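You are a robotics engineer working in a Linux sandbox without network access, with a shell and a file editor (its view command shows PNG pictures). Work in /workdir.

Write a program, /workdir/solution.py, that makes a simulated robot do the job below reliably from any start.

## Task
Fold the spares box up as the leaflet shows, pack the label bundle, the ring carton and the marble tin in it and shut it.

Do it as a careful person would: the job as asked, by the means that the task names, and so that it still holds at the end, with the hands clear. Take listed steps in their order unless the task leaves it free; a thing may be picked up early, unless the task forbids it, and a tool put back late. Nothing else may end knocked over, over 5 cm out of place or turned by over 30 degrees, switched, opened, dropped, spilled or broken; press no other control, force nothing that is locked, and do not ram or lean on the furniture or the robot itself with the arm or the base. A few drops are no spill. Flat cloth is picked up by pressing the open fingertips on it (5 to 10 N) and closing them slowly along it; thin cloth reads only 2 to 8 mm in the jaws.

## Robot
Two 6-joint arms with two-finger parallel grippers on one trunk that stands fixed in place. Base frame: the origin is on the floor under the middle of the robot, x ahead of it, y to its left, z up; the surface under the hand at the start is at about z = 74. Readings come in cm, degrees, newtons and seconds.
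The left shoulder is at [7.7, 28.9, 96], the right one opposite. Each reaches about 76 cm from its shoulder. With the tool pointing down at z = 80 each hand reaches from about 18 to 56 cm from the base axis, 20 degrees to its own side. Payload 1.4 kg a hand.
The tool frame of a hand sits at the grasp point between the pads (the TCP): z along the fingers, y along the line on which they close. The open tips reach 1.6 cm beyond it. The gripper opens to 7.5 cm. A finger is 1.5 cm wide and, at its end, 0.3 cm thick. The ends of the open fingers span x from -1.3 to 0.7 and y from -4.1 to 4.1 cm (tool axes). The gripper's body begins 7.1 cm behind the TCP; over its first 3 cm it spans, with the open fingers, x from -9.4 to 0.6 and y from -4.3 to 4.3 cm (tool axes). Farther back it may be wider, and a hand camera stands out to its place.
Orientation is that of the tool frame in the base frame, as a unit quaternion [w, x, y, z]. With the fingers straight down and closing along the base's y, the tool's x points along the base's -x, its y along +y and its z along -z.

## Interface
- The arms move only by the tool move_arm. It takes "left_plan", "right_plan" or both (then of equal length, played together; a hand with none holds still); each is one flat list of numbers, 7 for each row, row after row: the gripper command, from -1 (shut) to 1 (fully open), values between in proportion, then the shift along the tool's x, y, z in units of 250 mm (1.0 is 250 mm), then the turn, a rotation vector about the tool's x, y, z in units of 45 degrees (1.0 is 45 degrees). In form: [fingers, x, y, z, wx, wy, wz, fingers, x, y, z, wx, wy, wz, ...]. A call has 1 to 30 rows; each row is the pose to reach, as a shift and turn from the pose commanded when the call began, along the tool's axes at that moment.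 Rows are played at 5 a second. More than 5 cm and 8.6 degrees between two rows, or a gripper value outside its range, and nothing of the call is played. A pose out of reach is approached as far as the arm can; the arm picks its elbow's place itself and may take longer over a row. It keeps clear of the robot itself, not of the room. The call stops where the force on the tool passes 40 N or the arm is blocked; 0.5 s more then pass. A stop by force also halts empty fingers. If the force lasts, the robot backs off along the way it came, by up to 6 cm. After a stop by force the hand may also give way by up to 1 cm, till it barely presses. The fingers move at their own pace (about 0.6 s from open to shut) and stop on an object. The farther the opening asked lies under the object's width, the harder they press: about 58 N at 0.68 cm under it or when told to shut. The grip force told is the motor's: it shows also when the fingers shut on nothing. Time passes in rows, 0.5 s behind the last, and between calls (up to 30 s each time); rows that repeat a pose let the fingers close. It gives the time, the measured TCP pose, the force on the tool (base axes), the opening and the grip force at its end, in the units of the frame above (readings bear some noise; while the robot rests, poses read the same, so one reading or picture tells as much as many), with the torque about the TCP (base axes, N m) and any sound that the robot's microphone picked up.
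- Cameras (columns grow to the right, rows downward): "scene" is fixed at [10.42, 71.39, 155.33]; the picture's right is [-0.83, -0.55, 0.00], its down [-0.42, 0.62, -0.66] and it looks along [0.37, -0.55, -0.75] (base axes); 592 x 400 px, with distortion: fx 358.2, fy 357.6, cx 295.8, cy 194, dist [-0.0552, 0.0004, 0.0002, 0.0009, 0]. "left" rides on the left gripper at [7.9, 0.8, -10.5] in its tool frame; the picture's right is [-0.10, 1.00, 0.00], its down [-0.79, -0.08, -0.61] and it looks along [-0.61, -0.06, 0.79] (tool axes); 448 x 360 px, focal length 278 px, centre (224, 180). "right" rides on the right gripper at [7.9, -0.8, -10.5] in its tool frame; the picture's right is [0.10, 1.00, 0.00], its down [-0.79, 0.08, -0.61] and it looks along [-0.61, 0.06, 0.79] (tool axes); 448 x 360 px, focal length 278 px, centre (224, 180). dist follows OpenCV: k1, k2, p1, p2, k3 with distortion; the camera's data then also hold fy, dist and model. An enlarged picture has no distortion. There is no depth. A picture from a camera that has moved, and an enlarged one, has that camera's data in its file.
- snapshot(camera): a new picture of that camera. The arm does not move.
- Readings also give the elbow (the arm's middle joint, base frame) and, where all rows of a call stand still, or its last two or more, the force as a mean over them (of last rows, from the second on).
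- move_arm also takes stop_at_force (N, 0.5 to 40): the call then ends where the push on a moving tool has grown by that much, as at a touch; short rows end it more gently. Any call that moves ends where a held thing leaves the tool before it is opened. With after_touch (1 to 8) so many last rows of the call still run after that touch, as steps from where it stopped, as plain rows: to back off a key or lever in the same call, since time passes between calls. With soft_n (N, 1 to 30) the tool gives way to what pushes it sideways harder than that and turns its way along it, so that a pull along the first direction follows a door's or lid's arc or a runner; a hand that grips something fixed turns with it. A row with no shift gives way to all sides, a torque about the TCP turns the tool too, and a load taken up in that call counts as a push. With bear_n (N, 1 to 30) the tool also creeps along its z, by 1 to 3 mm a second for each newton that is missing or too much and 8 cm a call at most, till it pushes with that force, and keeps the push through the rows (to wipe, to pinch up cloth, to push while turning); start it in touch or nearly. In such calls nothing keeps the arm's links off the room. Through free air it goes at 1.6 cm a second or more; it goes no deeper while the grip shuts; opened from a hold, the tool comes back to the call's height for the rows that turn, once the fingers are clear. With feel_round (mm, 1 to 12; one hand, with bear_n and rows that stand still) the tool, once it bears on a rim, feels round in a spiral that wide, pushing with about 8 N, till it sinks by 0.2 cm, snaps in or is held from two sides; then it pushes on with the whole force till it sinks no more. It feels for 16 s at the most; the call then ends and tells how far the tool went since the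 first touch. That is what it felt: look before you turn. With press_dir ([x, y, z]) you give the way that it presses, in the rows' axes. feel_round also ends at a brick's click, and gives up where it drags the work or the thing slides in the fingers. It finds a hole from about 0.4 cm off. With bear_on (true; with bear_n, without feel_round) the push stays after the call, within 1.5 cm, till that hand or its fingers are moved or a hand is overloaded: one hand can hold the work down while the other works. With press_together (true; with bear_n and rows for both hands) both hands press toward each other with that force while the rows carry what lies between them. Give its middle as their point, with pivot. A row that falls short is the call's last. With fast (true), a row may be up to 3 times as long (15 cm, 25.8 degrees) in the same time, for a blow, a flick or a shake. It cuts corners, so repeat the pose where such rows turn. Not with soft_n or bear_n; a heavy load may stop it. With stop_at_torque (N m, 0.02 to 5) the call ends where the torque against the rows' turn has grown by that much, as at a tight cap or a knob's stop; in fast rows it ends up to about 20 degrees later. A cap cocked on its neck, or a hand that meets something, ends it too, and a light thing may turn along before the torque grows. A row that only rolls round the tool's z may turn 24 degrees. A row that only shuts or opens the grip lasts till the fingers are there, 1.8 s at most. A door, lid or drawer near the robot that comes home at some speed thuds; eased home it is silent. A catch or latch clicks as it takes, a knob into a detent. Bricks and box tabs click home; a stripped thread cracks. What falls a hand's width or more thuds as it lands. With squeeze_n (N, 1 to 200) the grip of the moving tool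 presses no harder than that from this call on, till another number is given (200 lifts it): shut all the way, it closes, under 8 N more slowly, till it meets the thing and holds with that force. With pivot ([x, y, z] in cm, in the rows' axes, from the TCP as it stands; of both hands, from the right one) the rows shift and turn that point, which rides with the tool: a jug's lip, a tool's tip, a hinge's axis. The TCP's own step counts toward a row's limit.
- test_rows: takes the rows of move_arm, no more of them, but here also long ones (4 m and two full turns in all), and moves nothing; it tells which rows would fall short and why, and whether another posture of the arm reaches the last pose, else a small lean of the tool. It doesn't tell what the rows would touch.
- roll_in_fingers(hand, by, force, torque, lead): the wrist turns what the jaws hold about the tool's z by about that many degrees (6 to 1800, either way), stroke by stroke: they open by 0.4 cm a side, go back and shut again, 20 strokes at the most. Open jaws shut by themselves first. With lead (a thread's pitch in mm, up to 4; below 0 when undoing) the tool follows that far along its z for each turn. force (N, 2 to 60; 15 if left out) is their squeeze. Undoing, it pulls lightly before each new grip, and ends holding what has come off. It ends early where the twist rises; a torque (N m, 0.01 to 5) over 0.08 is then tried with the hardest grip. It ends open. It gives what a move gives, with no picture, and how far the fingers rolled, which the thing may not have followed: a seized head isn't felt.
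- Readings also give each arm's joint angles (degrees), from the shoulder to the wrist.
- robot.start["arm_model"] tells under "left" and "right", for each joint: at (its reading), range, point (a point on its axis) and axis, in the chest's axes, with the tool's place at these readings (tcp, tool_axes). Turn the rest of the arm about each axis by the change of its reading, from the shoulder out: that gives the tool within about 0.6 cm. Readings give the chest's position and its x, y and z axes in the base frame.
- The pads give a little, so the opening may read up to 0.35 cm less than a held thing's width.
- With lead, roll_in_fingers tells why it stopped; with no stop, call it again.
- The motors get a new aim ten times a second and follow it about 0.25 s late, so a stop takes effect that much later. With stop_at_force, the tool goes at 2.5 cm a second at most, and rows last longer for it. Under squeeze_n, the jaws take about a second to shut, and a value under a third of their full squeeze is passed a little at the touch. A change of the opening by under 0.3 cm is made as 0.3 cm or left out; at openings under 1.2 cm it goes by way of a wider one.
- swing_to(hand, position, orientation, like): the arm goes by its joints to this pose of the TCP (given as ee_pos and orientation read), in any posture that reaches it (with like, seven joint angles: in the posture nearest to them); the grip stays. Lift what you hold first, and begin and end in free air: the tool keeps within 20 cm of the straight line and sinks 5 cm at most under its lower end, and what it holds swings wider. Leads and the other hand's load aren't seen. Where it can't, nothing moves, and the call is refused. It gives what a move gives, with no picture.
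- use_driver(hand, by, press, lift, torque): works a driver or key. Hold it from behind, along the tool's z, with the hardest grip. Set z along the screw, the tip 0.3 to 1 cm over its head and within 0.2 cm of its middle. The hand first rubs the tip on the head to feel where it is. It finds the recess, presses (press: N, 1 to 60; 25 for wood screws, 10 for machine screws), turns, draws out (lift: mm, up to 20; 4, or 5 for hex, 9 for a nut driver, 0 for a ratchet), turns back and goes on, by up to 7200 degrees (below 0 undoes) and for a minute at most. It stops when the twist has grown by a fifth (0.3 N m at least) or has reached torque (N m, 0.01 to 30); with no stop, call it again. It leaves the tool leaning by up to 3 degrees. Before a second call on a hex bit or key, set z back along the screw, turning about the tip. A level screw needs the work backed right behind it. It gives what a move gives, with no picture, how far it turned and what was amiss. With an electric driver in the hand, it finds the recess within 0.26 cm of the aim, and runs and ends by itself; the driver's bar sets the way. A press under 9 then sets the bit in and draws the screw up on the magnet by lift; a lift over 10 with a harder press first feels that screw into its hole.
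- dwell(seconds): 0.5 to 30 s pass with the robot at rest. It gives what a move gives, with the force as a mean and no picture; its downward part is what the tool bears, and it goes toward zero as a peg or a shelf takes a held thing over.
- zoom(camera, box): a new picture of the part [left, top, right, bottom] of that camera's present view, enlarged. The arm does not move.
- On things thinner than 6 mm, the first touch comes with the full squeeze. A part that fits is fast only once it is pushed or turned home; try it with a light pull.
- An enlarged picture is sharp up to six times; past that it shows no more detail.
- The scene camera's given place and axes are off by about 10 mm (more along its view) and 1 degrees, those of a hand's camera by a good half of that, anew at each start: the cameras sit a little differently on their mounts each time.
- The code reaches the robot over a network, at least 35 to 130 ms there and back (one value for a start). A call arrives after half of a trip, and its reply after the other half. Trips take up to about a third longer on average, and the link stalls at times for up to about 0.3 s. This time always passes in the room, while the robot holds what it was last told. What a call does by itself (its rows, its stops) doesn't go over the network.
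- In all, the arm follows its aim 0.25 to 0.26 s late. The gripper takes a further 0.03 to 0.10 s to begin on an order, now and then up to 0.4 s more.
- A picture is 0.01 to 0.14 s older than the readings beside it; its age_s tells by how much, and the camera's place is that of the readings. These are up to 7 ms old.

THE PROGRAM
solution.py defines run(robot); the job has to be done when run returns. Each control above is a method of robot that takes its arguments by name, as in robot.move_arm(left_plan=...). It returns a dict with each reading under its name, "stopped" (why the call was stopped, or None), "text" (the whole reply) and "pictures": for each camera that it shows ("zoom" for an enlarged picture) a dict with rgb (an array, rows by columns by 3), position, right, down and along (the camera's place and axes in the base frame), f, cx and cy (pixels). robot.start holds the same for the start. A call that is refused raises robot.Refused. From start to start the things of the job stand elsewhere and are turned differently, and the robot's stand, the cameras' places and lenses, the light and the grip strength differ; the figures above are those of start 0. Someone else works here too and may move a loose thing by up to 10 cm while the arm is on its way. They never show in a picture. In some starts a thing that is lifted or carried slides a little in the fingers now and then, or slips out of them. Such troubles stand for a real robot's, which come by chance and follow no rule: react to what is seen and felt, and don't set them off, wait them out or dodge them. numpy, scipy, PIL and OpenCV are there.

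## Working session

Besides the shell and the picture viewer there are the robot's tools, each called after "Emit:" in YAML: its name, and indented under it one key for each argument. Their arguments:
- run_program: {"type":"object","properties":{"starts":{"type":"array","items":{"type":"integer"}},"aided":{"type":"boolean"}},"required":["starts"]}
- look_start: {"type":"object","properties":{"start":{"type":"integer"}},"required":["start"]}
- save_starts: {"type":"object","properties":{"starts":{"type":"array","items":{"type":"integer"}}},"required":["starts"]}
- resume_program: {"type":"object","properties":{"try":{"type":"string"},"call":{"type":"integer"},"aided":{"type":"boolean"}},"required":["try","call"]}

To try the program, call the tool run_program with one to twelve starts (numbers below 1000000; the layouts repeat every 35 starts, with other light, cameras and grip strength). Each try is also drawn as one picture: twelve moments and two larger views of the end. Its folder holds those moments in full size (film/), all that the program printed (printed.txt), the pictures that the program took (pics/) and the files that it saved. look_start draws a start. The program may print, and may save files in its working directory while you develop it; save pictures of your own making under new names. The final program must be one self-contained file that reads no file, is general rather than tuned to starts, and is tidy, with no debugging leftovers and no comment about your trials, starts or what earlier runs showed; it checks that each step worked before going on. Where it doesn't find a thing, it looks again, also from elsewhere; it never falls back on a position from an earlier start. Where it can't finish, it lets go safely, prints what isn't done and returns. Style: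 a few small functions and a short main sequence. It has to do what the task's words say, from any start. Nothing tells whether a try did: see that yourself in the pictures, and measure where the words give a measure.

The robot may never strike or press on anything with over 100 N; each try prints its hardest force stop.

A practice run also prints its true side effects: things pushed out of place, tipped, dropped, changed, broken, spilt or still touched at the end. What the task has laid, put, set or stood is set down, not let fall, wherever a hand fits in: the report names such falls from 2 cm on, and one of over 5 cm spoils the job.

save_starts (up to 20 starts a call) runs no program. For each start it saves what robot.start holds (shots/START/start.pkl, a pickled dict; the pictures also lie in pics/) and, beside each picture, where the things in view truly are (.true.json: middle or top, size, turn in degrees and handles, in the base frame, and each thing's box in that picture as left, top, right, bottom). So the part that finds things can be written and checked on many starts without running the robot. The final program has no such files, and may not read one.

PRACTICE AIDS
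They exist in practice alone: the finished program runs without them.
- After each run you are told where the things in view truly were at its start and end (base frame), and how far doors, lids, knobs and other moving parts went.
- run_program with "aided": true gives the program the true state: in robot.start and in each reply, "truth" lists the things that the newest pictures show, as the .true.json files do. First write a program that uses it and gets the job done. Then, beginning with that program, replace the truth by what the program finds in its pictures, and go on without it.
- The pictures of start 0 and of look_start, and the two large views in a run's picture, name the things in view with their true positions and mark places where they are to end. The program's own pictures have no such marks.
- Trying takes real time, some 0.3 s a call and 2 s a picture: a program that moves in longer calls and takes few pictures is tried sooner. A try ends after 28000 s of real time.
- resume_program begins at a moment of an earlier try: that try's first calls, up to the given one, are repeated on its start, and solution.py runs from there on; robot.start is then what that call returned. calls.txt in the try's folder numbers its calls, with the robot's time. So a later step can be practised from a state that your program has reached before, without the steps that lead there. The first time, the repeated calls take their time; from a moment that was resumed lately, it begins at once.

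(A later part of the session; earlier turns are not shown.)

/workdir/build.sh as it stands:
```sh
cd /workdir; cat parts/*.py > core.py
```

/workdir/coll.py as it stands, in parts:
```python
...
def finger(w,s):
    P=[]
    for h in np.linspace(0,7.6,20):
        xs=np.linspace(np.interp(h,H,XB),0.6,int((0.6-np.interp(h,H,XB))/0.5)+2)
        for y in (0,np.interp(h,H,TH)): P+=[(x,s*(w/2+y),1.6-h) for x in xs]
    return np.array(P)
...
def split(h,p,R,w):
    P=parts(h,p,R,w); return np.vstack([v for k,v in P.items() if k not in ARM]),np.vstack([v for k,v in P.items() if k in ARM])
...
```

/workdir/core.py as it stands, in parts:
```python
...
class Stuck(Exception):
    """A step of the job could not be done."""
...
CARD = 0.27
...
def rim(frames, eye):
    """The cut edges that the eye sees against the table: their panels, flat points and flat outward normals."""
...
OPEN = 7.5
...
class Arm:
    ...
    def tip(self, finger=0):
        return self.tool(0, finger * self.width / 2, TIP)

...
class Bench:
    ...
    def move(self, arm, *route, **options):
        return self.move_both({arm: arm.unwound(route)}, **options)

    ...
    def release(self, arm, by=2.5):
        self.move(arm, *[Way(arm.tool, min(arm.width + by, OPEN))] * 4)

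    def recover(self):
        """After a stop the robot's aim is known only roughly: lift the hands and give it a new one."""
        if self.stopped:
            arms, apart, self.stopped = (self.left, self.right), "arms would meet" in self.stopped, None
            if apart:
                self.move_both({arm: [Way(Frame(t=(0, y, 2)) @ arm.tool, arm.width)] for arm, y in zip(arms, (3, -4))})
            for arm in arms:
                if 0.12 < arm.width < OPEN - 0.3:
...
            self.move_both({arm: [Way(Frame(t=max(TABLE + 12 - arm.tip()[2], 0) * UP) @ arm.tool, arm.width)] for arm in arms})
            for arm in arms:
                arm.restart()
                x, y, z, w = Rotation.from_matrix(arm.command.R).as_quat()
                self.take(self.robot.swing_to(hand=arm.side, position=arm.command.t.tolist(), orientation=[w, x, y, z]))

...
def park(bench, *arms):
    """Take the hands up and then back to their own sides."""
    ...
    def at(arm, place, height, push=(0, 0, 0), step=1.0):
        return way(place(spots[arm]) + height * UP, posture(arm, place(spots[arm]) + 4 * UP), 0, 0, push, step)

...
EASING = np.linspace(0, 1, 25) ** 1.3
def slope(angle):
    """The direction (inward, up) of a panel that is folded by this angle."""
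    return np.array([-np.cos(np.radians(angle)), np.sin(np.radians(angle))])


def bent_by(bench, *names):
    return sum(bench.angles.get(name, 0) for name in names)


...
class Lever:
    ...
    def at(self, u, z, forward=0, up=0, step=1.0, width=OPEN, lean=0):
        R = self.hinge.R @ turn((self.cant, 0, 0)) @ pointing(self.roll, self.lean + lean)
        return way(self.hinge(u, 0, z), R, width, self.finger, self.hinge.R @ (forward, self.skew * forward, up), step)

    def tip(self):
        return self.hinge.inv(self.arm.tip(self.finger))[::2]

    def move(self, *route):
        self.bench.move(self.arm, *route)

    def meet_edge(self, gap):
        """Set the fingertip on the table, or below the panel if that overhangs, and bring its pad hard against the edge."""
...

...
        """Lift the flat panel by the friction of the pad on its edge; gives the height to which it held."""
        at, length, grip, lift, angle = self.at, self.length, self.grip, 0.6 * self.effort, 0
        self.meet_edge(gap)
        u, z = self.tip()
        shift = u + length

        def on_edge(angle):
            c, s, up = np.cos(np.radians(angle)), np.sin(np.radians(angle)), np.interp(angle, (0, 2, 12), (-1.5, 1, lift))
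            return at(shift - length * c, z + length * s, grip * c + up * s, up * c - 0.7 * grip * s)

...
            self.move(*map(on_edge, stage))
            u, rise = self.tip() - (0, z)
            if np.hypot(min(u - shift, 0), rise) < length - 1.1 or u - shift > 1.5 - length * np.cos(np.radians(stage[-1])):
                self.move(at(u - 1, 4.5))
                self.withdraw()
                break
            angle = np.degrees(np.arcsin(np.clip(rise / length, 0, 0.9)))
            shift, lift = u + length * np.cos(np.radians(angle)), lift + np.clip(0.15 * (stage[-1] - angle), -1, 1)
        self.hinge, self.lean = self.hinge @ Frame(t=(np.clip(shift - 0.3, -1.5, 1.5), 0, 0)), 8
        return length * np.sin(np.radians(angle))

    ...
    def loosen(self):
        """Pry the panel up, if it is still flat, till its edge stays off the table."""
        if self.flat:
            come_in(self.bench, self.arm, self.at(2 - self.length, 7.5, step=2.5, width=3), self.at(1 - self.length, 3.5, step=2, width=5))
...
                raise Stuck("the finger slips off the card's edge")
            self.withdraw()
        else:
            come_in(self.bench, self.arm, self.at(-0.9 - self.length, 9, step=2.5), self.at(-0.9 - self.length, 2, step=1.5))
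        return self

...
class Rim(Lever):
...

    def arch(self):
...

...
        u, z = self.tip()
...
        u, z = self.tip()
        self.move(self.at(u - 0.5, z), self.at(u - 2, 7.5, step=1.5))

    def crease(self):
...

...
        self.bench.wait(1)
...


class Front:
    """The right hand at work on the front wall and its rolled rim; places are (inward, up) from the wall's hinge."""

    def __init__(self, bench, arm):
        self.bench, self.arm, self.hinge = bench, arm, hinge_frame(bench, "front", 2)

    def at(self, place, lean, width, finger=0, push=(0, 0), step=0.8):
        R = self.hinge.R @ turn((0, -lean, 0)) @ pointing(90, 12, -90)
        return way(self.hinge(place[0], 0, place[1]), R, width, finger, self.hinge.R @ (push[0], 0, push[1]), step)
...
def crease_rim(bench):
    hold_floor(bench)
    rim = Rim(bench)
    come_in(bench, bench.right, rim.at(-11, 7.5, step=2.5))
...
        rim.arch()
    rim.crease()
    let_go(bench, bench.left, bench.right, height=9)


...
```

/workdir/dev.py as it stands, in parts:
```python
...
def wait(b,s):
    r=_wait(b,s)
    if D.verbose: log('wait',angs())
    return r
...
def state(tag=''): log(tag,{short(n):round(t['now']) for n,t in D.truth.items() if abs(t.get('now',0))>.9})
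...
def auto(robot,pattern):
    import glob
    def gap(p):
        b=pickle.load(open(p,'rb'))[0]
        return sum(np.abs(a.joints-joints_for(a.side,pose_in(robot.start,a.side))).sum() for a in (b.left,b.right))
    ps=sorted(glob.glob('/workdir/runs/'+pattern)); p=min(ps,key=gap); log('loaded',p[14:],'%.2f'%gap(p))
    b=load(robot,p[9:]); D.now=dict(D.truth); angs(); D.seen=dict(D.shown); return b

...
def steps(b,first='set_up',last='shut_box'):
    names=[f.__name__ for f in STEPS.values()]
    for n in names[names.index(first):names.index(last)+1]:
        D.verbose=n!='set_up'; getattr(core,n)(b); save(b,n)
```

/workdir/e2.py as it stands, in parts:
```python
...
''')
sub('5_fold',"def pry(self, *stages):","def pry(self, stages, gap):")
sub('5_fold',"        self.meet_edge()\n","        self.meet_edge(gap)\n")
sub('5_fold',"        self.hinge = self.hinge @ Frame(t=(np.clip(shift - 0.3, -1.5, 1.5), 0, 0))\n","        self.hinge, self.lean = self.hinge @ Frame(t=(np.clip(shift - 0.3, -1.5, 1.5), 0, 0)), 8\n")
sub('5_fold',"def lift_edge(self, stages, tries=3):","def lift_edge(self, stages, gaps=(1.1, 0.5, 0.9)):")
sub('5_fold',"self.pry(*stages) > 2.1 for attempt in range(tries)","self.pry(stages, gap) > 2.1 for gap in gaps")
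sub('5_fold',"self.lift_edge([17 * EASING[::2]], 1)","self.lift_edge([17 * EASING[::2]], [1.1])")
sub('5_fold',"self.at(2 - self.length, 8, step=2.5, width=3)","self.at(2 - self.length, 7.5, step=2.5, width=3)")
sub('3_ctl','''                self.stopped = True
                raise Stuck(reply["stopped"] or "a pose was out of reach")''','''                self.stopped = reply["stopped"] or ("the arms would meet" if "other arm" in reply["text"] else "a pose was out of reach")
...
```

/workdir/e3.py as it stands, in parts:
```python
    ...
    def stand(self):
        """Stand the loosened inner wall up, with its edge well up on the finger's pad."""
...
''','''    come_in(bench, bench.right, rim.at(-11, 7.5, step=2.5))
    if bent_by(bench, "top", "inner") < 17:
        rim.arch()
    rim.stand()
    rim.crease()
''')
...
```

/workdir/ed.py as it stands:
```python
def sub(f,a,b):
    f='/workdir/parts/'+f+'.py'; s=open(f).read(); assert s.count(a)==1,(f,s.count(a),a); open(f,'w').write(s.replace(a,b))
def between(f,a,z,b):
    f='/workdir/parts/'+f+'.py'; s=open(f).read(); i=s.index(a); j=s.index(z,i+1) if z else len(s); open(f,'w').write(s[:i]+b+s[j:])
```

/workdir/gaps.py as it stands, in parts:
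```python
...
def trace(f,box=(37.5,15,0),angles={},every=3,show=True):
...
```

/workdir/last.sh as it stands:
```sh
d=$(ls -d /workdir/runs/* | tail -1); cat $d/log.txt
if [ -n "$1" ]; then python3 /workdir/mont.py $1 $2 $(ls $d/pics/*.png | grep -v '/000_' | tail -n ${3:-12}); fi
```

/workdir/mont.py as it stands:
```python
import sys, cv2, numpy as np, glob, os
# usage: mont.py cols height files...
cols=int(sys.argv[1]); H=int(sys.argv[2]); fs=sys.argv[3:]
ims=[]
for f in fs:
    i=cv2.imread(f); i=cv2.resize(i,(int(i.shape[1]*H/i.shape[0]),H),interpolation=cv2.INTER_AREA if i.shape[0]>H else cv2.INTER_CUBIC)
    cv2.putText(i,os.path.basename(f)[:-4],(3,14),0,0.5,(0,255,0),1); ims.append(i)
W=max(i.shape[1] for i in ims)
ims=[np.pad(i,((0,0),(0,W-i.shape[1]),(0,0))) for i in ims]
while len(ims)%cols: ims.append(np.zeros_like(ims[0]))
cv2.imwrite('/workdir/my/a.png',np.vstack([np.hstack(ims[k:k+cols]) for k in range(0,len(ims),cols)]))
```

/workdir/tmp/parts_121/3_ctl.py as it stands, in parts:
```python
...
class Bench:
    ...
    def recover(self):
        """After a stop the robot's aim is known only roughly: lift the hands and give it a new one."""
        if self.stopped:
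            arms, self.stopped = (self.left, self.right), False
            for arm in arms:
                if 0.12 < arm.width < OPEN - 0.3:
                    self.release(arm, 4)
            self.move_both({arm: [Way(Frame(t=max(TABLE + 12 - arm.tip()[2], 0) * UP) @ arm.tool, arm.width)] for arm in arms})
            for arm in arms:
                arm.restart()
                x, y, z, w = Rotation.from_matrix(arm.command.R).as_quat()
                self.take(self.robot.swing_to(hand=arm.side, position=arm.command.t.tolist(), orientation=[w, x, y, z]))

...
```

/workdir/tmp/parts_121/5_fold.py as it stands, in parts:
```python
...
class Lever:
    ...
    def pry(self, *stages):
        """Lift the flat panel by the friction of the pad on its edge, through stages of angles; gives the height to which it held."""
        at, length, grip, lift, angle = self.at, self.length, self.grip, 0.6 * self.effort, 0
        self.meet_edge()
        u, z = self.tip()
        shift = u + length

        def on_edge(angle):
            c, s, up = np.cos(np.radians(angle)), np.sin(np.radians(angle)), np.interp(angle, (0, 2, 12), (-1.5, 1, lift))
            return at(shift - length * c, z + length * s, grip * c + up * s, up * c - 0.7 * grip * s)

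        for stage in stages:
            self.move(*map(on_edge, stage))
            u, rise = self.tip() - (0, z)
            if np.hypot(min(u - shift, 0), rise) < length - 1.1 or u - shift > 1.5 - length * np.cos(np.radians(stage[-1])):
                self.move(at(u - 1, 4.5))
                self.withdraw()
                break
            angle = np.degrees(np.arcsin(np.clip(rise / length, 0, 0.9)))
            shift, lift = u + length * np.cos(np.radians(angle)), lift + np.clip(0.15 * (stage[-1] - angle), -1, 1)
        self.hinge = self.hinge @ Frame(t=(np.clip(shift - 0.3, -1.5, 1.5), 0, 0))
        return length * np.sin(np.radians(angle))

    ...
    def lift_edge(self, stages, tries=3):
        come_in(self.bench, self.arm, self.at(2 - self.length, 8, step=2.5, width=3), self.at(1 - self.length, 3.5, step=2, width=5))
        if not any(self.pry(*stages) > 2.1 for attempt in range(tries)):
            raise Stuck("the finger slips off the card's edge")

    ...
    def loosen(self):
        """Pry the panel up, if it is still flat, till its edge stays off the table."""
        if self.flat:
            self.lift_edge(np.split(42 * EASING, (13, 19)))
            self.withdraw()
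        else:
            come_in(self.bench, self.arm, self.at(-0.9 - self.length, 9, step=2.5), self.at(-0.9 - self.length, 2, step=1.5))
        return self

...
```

```bash
cd /workdir; cat > e4.py <<'E'
from ed import *
between('5_fold','    def arch(self):','class Front:','''    def arch(self):
        """Lift the inner wall's edge into an arch till the first crease, at the arch's crown, gives."""
        def lifting(rise, extra=0):
            return self.at(u + rise ** 2 / 22, z + rise, self.grip + extra, np.interp(rise, (0, 0.4, 2.3, 3.3), (-1.5, 0.7, 0.1, -0.6)))

        self.meet_edge(1.1)
        u, z = self.tip()
        self.move(*map(lifting, 4.2 * EASING), lifting(4.2), lifting(4.2))
        if self.tip()[0] < u + 1.7:
            self.move(*[lifting(4.5, 2)] * 5)
        u, z = self.tip()
        self.move(self.at(u - 0.5, z), self.at(u - 2, 7.5, step=1.5))

    def crease(self):
        """Wedge the finger under the loosened inner wall, stand that up and push it over till it meets the other finger."""
        def pushing(angle, reach, force, width):
            return self.at(*(-5.33, CARD / 2) + reach * slope(angle) - 0.15 * slope(angle + 90), force, -1, 0.7, width)

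        self.move(self.at(-12.5, 7.5, step=2, lean=16), self.at(-12.5, 1.5, step=1.5, lean=32), self.at(-12.3, 0.1, 0, -1.5, 0.6, lean=32))
        self.move(*[self.at(u, 0.1, force, -2, 0.6, lean=lean) for u, force, lean in ((-10, 4, 32), (-6.2, 6, 32), (-6, 6, 15), (-5.9, 5, 0))])
        self.move(pushing(86, 3.3, 4, 3), pushing(100, 3.3, 7, 1.9), *[pushing(118, 3.3, 8, 1.9)] * 4)
        self.bench.wait(1)
        self.move(pushing(100, 3.3, 4, 2.5), pushing(70, 3.3, 1, 5), self.at(-9.5, 3))


''')
sub('5_fold','''    if bent_by(bench, "top", "inner") < 17:
        rim.arch()
    rim.stand()
''','''    if bent_by(bench, "top", "inner") < 14:
        rim.arch()
''')
sub('5_fold','''    def lift_edge(self, stages, gaps=(1.1, 0.5, 0.9)):
        if not any(self.pry(stages, gap) > 2.1 for gap in gaps):
            raise Stuck("the finger slips off the card's edge")

''','')
sub('5_fold','''            self.lift_edge(np.split(42 * EASING, (13, 19)))
''','''            if not any(self.pry(gap) > 2.1 for gap in (1.1, 0.5, 0.9)):
                raise Stuck("the finger slips off the card's edge")
''')
sub('5_fold','def pry(self, stages, gap):','def pry(self, gap):')
sub('5_fold','on its edge, through stages of angles; gives','on its edge; gives')
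sub('5_fold','for stage in stages:\n            self.move(*map(on_edge','for stage in np.split(42 * EASING, (13, 19)):\n            self.move(*map(on_edge')
sub('3_ctl',"self.release(arm, 4)","self.release(arm, OPEN)")
E
python3 e4.py; sh build.sh; python3 - <<'E'
from gaps import *
T=(37.5,14.6,1)
trace(crease_rim,T)
E
cat > solution.py <<'X'
import sys; sys.path.insert(0,'/workdir')
from dev import *
@guard
def run(robot):
    b=auto(robot,'114_*/ck_fold_ears.pkl'); steps(b,'fold_front','fold_front'); park(b,b.left,b.right); state()
X
```

```text
(no output)
```

Emit:
resume_program:
  try: "114_start17"
  call: 163
  aided: true

```text
start 17: the program ran to its end; ended at 536 s after 60 calls; force stops 0; side effects: none; picture: runs/124_start17/film.png
truly, at the start (base frame, cm): spares box middle [37.7, 15.2, 74.1], turned -9.0 degrees; label bundle middle [38.2, -11.5, 74.9], turned -142.0 degrees; spares box inside top [37.8, 15.3, 74.3], turned -9.0 degrees; ring carton middle [27.7, -28.0, 75.0], turned -120.0 degrees; marble tin middle [27.5, -10.7, 75.0], turned -42.0 degrees; spares box back wall middle [39.4, 25.6, 74.1], turned to 0.0 degrees (shut 90.0, open 0.0); spares box left side middle [25.1, 17.2, 74.1], turned to 0.0 degrees (shut 90.0, open 0.0); spares box front wall middle [36.1, 4.7, 74.1], turned to -0.0 degrees (shut 90.0, open 0.0); spares box left back ear middle [26.7, 27.5, 74.1], turned to 0.0 degrees (shut 90.0, open 0.0); spares box wall top middle [35.6, 1.8, 74.1], turned to -0.0 degrees (shut 90.0, open 0.0); spares box right side middle [50.4, 13.2, 74.1], turned to 0.0 degrees (shut 90.0, open 0.0); spares box left front ear middle [23.4, 6.8, 74.1], turned to -0.0 degrees (shut 90.0, open 0.0); spares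 box inner wall middle [35.1, -1.1, 74.1], turned to 0.0 degrees (shut 90.0, open 0.0); spares box right back ear middle [52.0, 23.6, 74.1], turned to 0.0 degrees (shut 90.0, open 0.0); spares box right front ear middle [48.7, 2.8, 74.1], turned to -0.0 degrees (shut 90.0, open 0.0); spares box lid middle [40.9, 35.6, 74.1], turned to 0.0 degrees (shut 90.0, open 0.0)
truly, at the end (base frame, cm): spares box middle [37.3, 5.8, 74.2], turned 73.0 degrees; label bundle middle [38.2, -11.5, 74.9], turned -142.0 degrees; spares box inside top [37.1, 5.8, 74.3], turned 73.0 degrees; ring carton middle [27.7, -28.0, 75.0], turned -120.0 degrees; marble tin middle [27.5, -10.7, 75.0], turned -42.0 degrees; spares box inner wall middle [48.4, 2.3, 81.6], turned to 0.9 degrees (shut 90.0, open 0.0); spares box left front ear middle [42.5, -4.0, 77.3], turned to 83.6 degrees (shut 90.0, open 0.0); spares box left side middle [34.1, -4.4, 76.8], turned to 79.4 degrees (shut 90.0, open 0.0); spares box wall top middle [48.0, 2.4, 78.6], turned to 30.7 degrees (shut 90.0, open 0.0); spares box left back ear middle [27.7, 0.7, 77.3], turned to 88.6 degrees (shut 90.0, open 0.0); spares box front wall middle [46.4, 2.9, 76.2], turned to 51.3 degrees (shut 90.0, open 0.0); spares box right front ear middle [46.9, 10.8, 77.2], turned to 87.2 degrees (shut 90.0, open 0.0); spares box right back ear middle [32.4, 15.3, 77.2], turned to 92.4 degrees (shut 90.0, open 0.0); spares box back wall middle [27.2, 8.9, 74.2], turned to 0.1 degrees (shut 90.0, open 0.0); spares box right side middle [40.4, 15.9, 76.8], turned to 81.0 degrees (shut 90.0, open 0.0); filling nozzle middle [40.9, 53.0, 76.5], turned -90.0 degrees
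truly, parts that move: spares box back wall turns from 90 (shut) to 0 (open) degrees: 0 at the start, 0 to 5.2 on the way, 0.1 at the end; spares box left side turns from 90 (shut) to 0 (open) degrees: 0 at the start, 0 to 81.5 on the way, 79.4 at the end; spares box front wall turns from 90 (shut) to 0 (open) degrees: -0 at the start, -0 to 93.7 on the way, 51.3 at the end; spares box left back ear turns from 90 (shut) to 0 (open) degrees: 0 at the start, 0 to 89.6 on the way, 88.6 at the end; spares box wall top turns from 90 (shut) to 0 (open) degrees: -0 at the start, -0 to 61.8 on the way, 30.7 at the end; spares box right side turns from 90 (shut) to 0 (open) degrees: 0 at the start, 0 to 82.2 on the way, 81 at the end; spares box left front ear turns from 90 (shut) to 0 (open) degrees: -0 at the start, -0 to 113.3 on the way, 83.6 at the end; spares box inner wall turns from 90 (shut) to 0 (open) degrees: 0 at the start, -0.1 to 9.2 on the way, 0.9 at the end
A step was broken off: the inner wall has caught on something
A step was broken off: the box isn't made out in the pictures
A step was broken off: the box isn't made out in the pictures
```

```bash
cd /workdir; ./last.sh | grep -v -E "let_go|recover" | cut -c1-130 | head -50
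```

```text
loaded 114_start17/ck_fold_ears.pkl 2.31
165 come_in l -3.7,1.7,0.2 e-1.2,0.2,-0.1 F-3,7,23 w0.0 [38.1,15.4 2] 
166 come_in r -2.4,-15.3,7.6 e-0.4,-0.1,-0.4 F-4,-3,-2 w7.5 
167 meet_edge r -2.5,-16.7,0.2 e-0.5,-0.3,-0.3 F-1,-0,7 w7.5 
168 meet_edge r -2.4,-15.2,0.4 e-0.4,1.1,0.2 F-4,-7,3 w7.5 
169 meet_edge r -2.4,-14.9,0.3 e-0.4,0.3,0.4 F-3,-14,5 w7.5 
170 arch r -2.0,-7.1,7.5 e-0.0,7.0,2.9 F-1,-1,-0 w7.5 wt=29
171 arch r -2.1,-8.8,8.2 e-0.1,0.2,0.2 F3,3,0 w7.5 
172 crease r -2.5,-17.6,2.2 e-0.5,-0.3,-0.3 F-1,-2,5 w7.5 
174 crease r -2.2,-9.5,0.4 e-0.2,0.6,-0.2 F-4,-7,2 w7.5 [38.2,15.4 2] fw=7 wt=62 iw=9
175 crease r -2.2,-10.7,3.6 e-0.2,0.1,0.3 F-4,-10,3 w1.9 wt=40 iw=2 fw=43
wait 
177 crease r -2.1,-13.7,3.3 e-0.1,-0.0,-0.2 F3,2,-1 w7.5 wt=31 fw=20
181 survey m568 38.0,14.9,1.0 s-=82(+4) front=20(-20) e-+=90(+0) top=31(+29) s+=82(-0) e--=84(-0) e++=93(-0) e+-=87(-0)
183 come_in l -3.2,1.7,0.2 e-0.7,0.2,-0.1 F-2,6,22 w0.0 [38.2,15.3 2] 
184 come_in r -2.0,-16.6,0.6 e-0.0,0.3,0.1 F-2,-1,2 w0.0 
185 raise_wal r -2.2,-12.6,1.4 e-0.2,1.1,0.9 F-1,-4,1 w0.0 fw=24
186 raise_wal r -2.2,-11.3,3.6 e-0.2,0.1,-0.6 F1,-1,-7 w0.0 fw=50
187 raise_wal r -2.2,-9.0,4.6 e-0.2,-0.1,-0.3 F-1,-5,-2 w0.0 fw=82 lfe=88
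188 raise_wal r -2.1,-17.8,4.5 e-0.1,0.1,-0.1 F2,2,-2 w0.0 fw=39 lfe=84
192 survey m608 38.0,14.7,1.0 front=39(-32) top=31(+59)
194 come_in l -3.3,1.6,0.2 e-0.8,0.1,-0.1 F-2,5,24 w0.0 
195 come_in r -2.0,-16.8,0.5 e0.0,0.1,-0.0 F-1,-1,2 w0.0 
196 raise_wal r -1.9,-12.0,1.8 e0.1,1.7,1.3 F-1,-2,2 w0.0 
197 raise_wal r -1.9,-10.4,4.9 e0.1,1.0,0.7 F-1,-2,-4 w0.0 fw=65
198 raise_wal r -2.0,-8.5,5.5 e-0.0,0.5,0.6 F-2,-5,-0 w0.0 fw=87 lfe=89 ls=80 rfe=89
199 raise_wal r -2.0,-17.7,4.4 e-0.0,0.2,-0.2 F2,-0,-3 w0.0 fw=43 lfe=84 rfe=87
203 survey m762 38.0,14.7,1.0 front=43(-2) top=31(+10) inner=2(-8)
205 come_in l -3.3,1.6,0.2 e-0.8,0.1,-0.1 F-2,4,20 w0.0 
206 come_in r -2.3,-9.9,3.2 e-0.3,-0.4,-0.4 F-2,-4,1 w7.5 
207 stand_wal r -2.3,-6.0,7.0 e-0.3,0.3,0.0 F1,-2,-1 w7.5 fw=84 lfe=88 rfe=88
208 stand_wal r -2.3,-5.6,7.2 e-0.3,0.1,-0.1 F1,-3,1 w7.5 fw=91 lfe=94 rfe=94
209 stand_wal r -2.3,-6.0,7.3 e-0.3,0.3,0.6 F-0,-5,5 w6.1 iw=1 wt=26 fw=92 lfe=104 rfe=108
210 roll r -2.1,-5.4,6.6 e-0.1,0.6,1.5 F-2,-5,14 w5.6 iw=4 wt=38 fw=94 lfe=113 ls=79 rfe=121 rs=81
211 roll r -2.1,-5.2,6.3 e-0.1,0.7,1.8 F-2,-4,14 w5.5 iw=5 wt=46 lfe=109 rfe=116
212 roll r -2.0,-5.7,6.9 e0.0,0.3,1.6 F0,-2,12 w5.6 iw=3 wt=36 fw=92 lfe=102 rfe=106
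213 roll r -2.1,-5.1,6.1 e-0.1,0.9,2.2 F-2,-4,18 w5.5 iw=6 wt=50 lfe=105 rfe=111
NOTE broken off
  pic [37.2,5.1 77 T30] iw=9 wt=53 fw=84 lfe=91 rfe=88 bw=5
218 release r -0.0,-12.9,16.8 e-0.0,0.3,-0.0 F-2,-2,-1 w7.5 [37.3,5.8 73] iw=1 lfe=84 wt=31 fw=51 lbe=89 rfe=87 rbe=92 bw=0
NOTE broken off
NOTE broken off
run:5 steps:156 fold_front:1599 achieve:1534 Stuck('the box was lost from sight')
```

```bash
cd /workdir; ls; wc -l parts/*.py; cat solution.py
```

```text
__pycache__
brief.sh
build.sh
coll.py
core.py
dev.py
devlib.py
e1.py
e2.py
e3.py
e4.py
ed.py
fitk.py
full.py
gaps.py
kin.py
last.sh
lay.py
mock.py
mont.py
my
parts
pics
plan.py
rect.py
rect2.py
res.sh
runs
shots
solution.py
start0
t1.py
t10.py
t11.py
t12.py
t13.py
t14.py
t15.py
t16.py
t17.py
t18.py
t19.py
t2.py
t20.py
t21.py
t22.py
t23.py
t24.py
t25.py
t26.py
t27.py
t28.py
t29.py
t3.py
t30.py
t31.py
t32.py
t33.py
t34.py
t35.py
t4.py
t5.py
t6.py
t7.py
t8.py
t9.py
tmp
vis.py
  134 parts/1_geo.py
  264 parts/2_vis.py
  193 parts/3_ctl.py
  134 parts/4_cal.py
  126 parts/4z_survey.py
  364 parts/5_fold.py
  119 parts/6_lid.py
  166 parts/7_pack.py
  140 parts/8_job.py
 1640 total
import sys; sys.path.insert(0,'/workdir')
from dev import *
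@guard
def run(robot):
    b=auto(robot,'114_*/ck_fold_ears.pkl'); steps(b,'fold_front','fold_front'); park(b,b.left,b.right); state()
```

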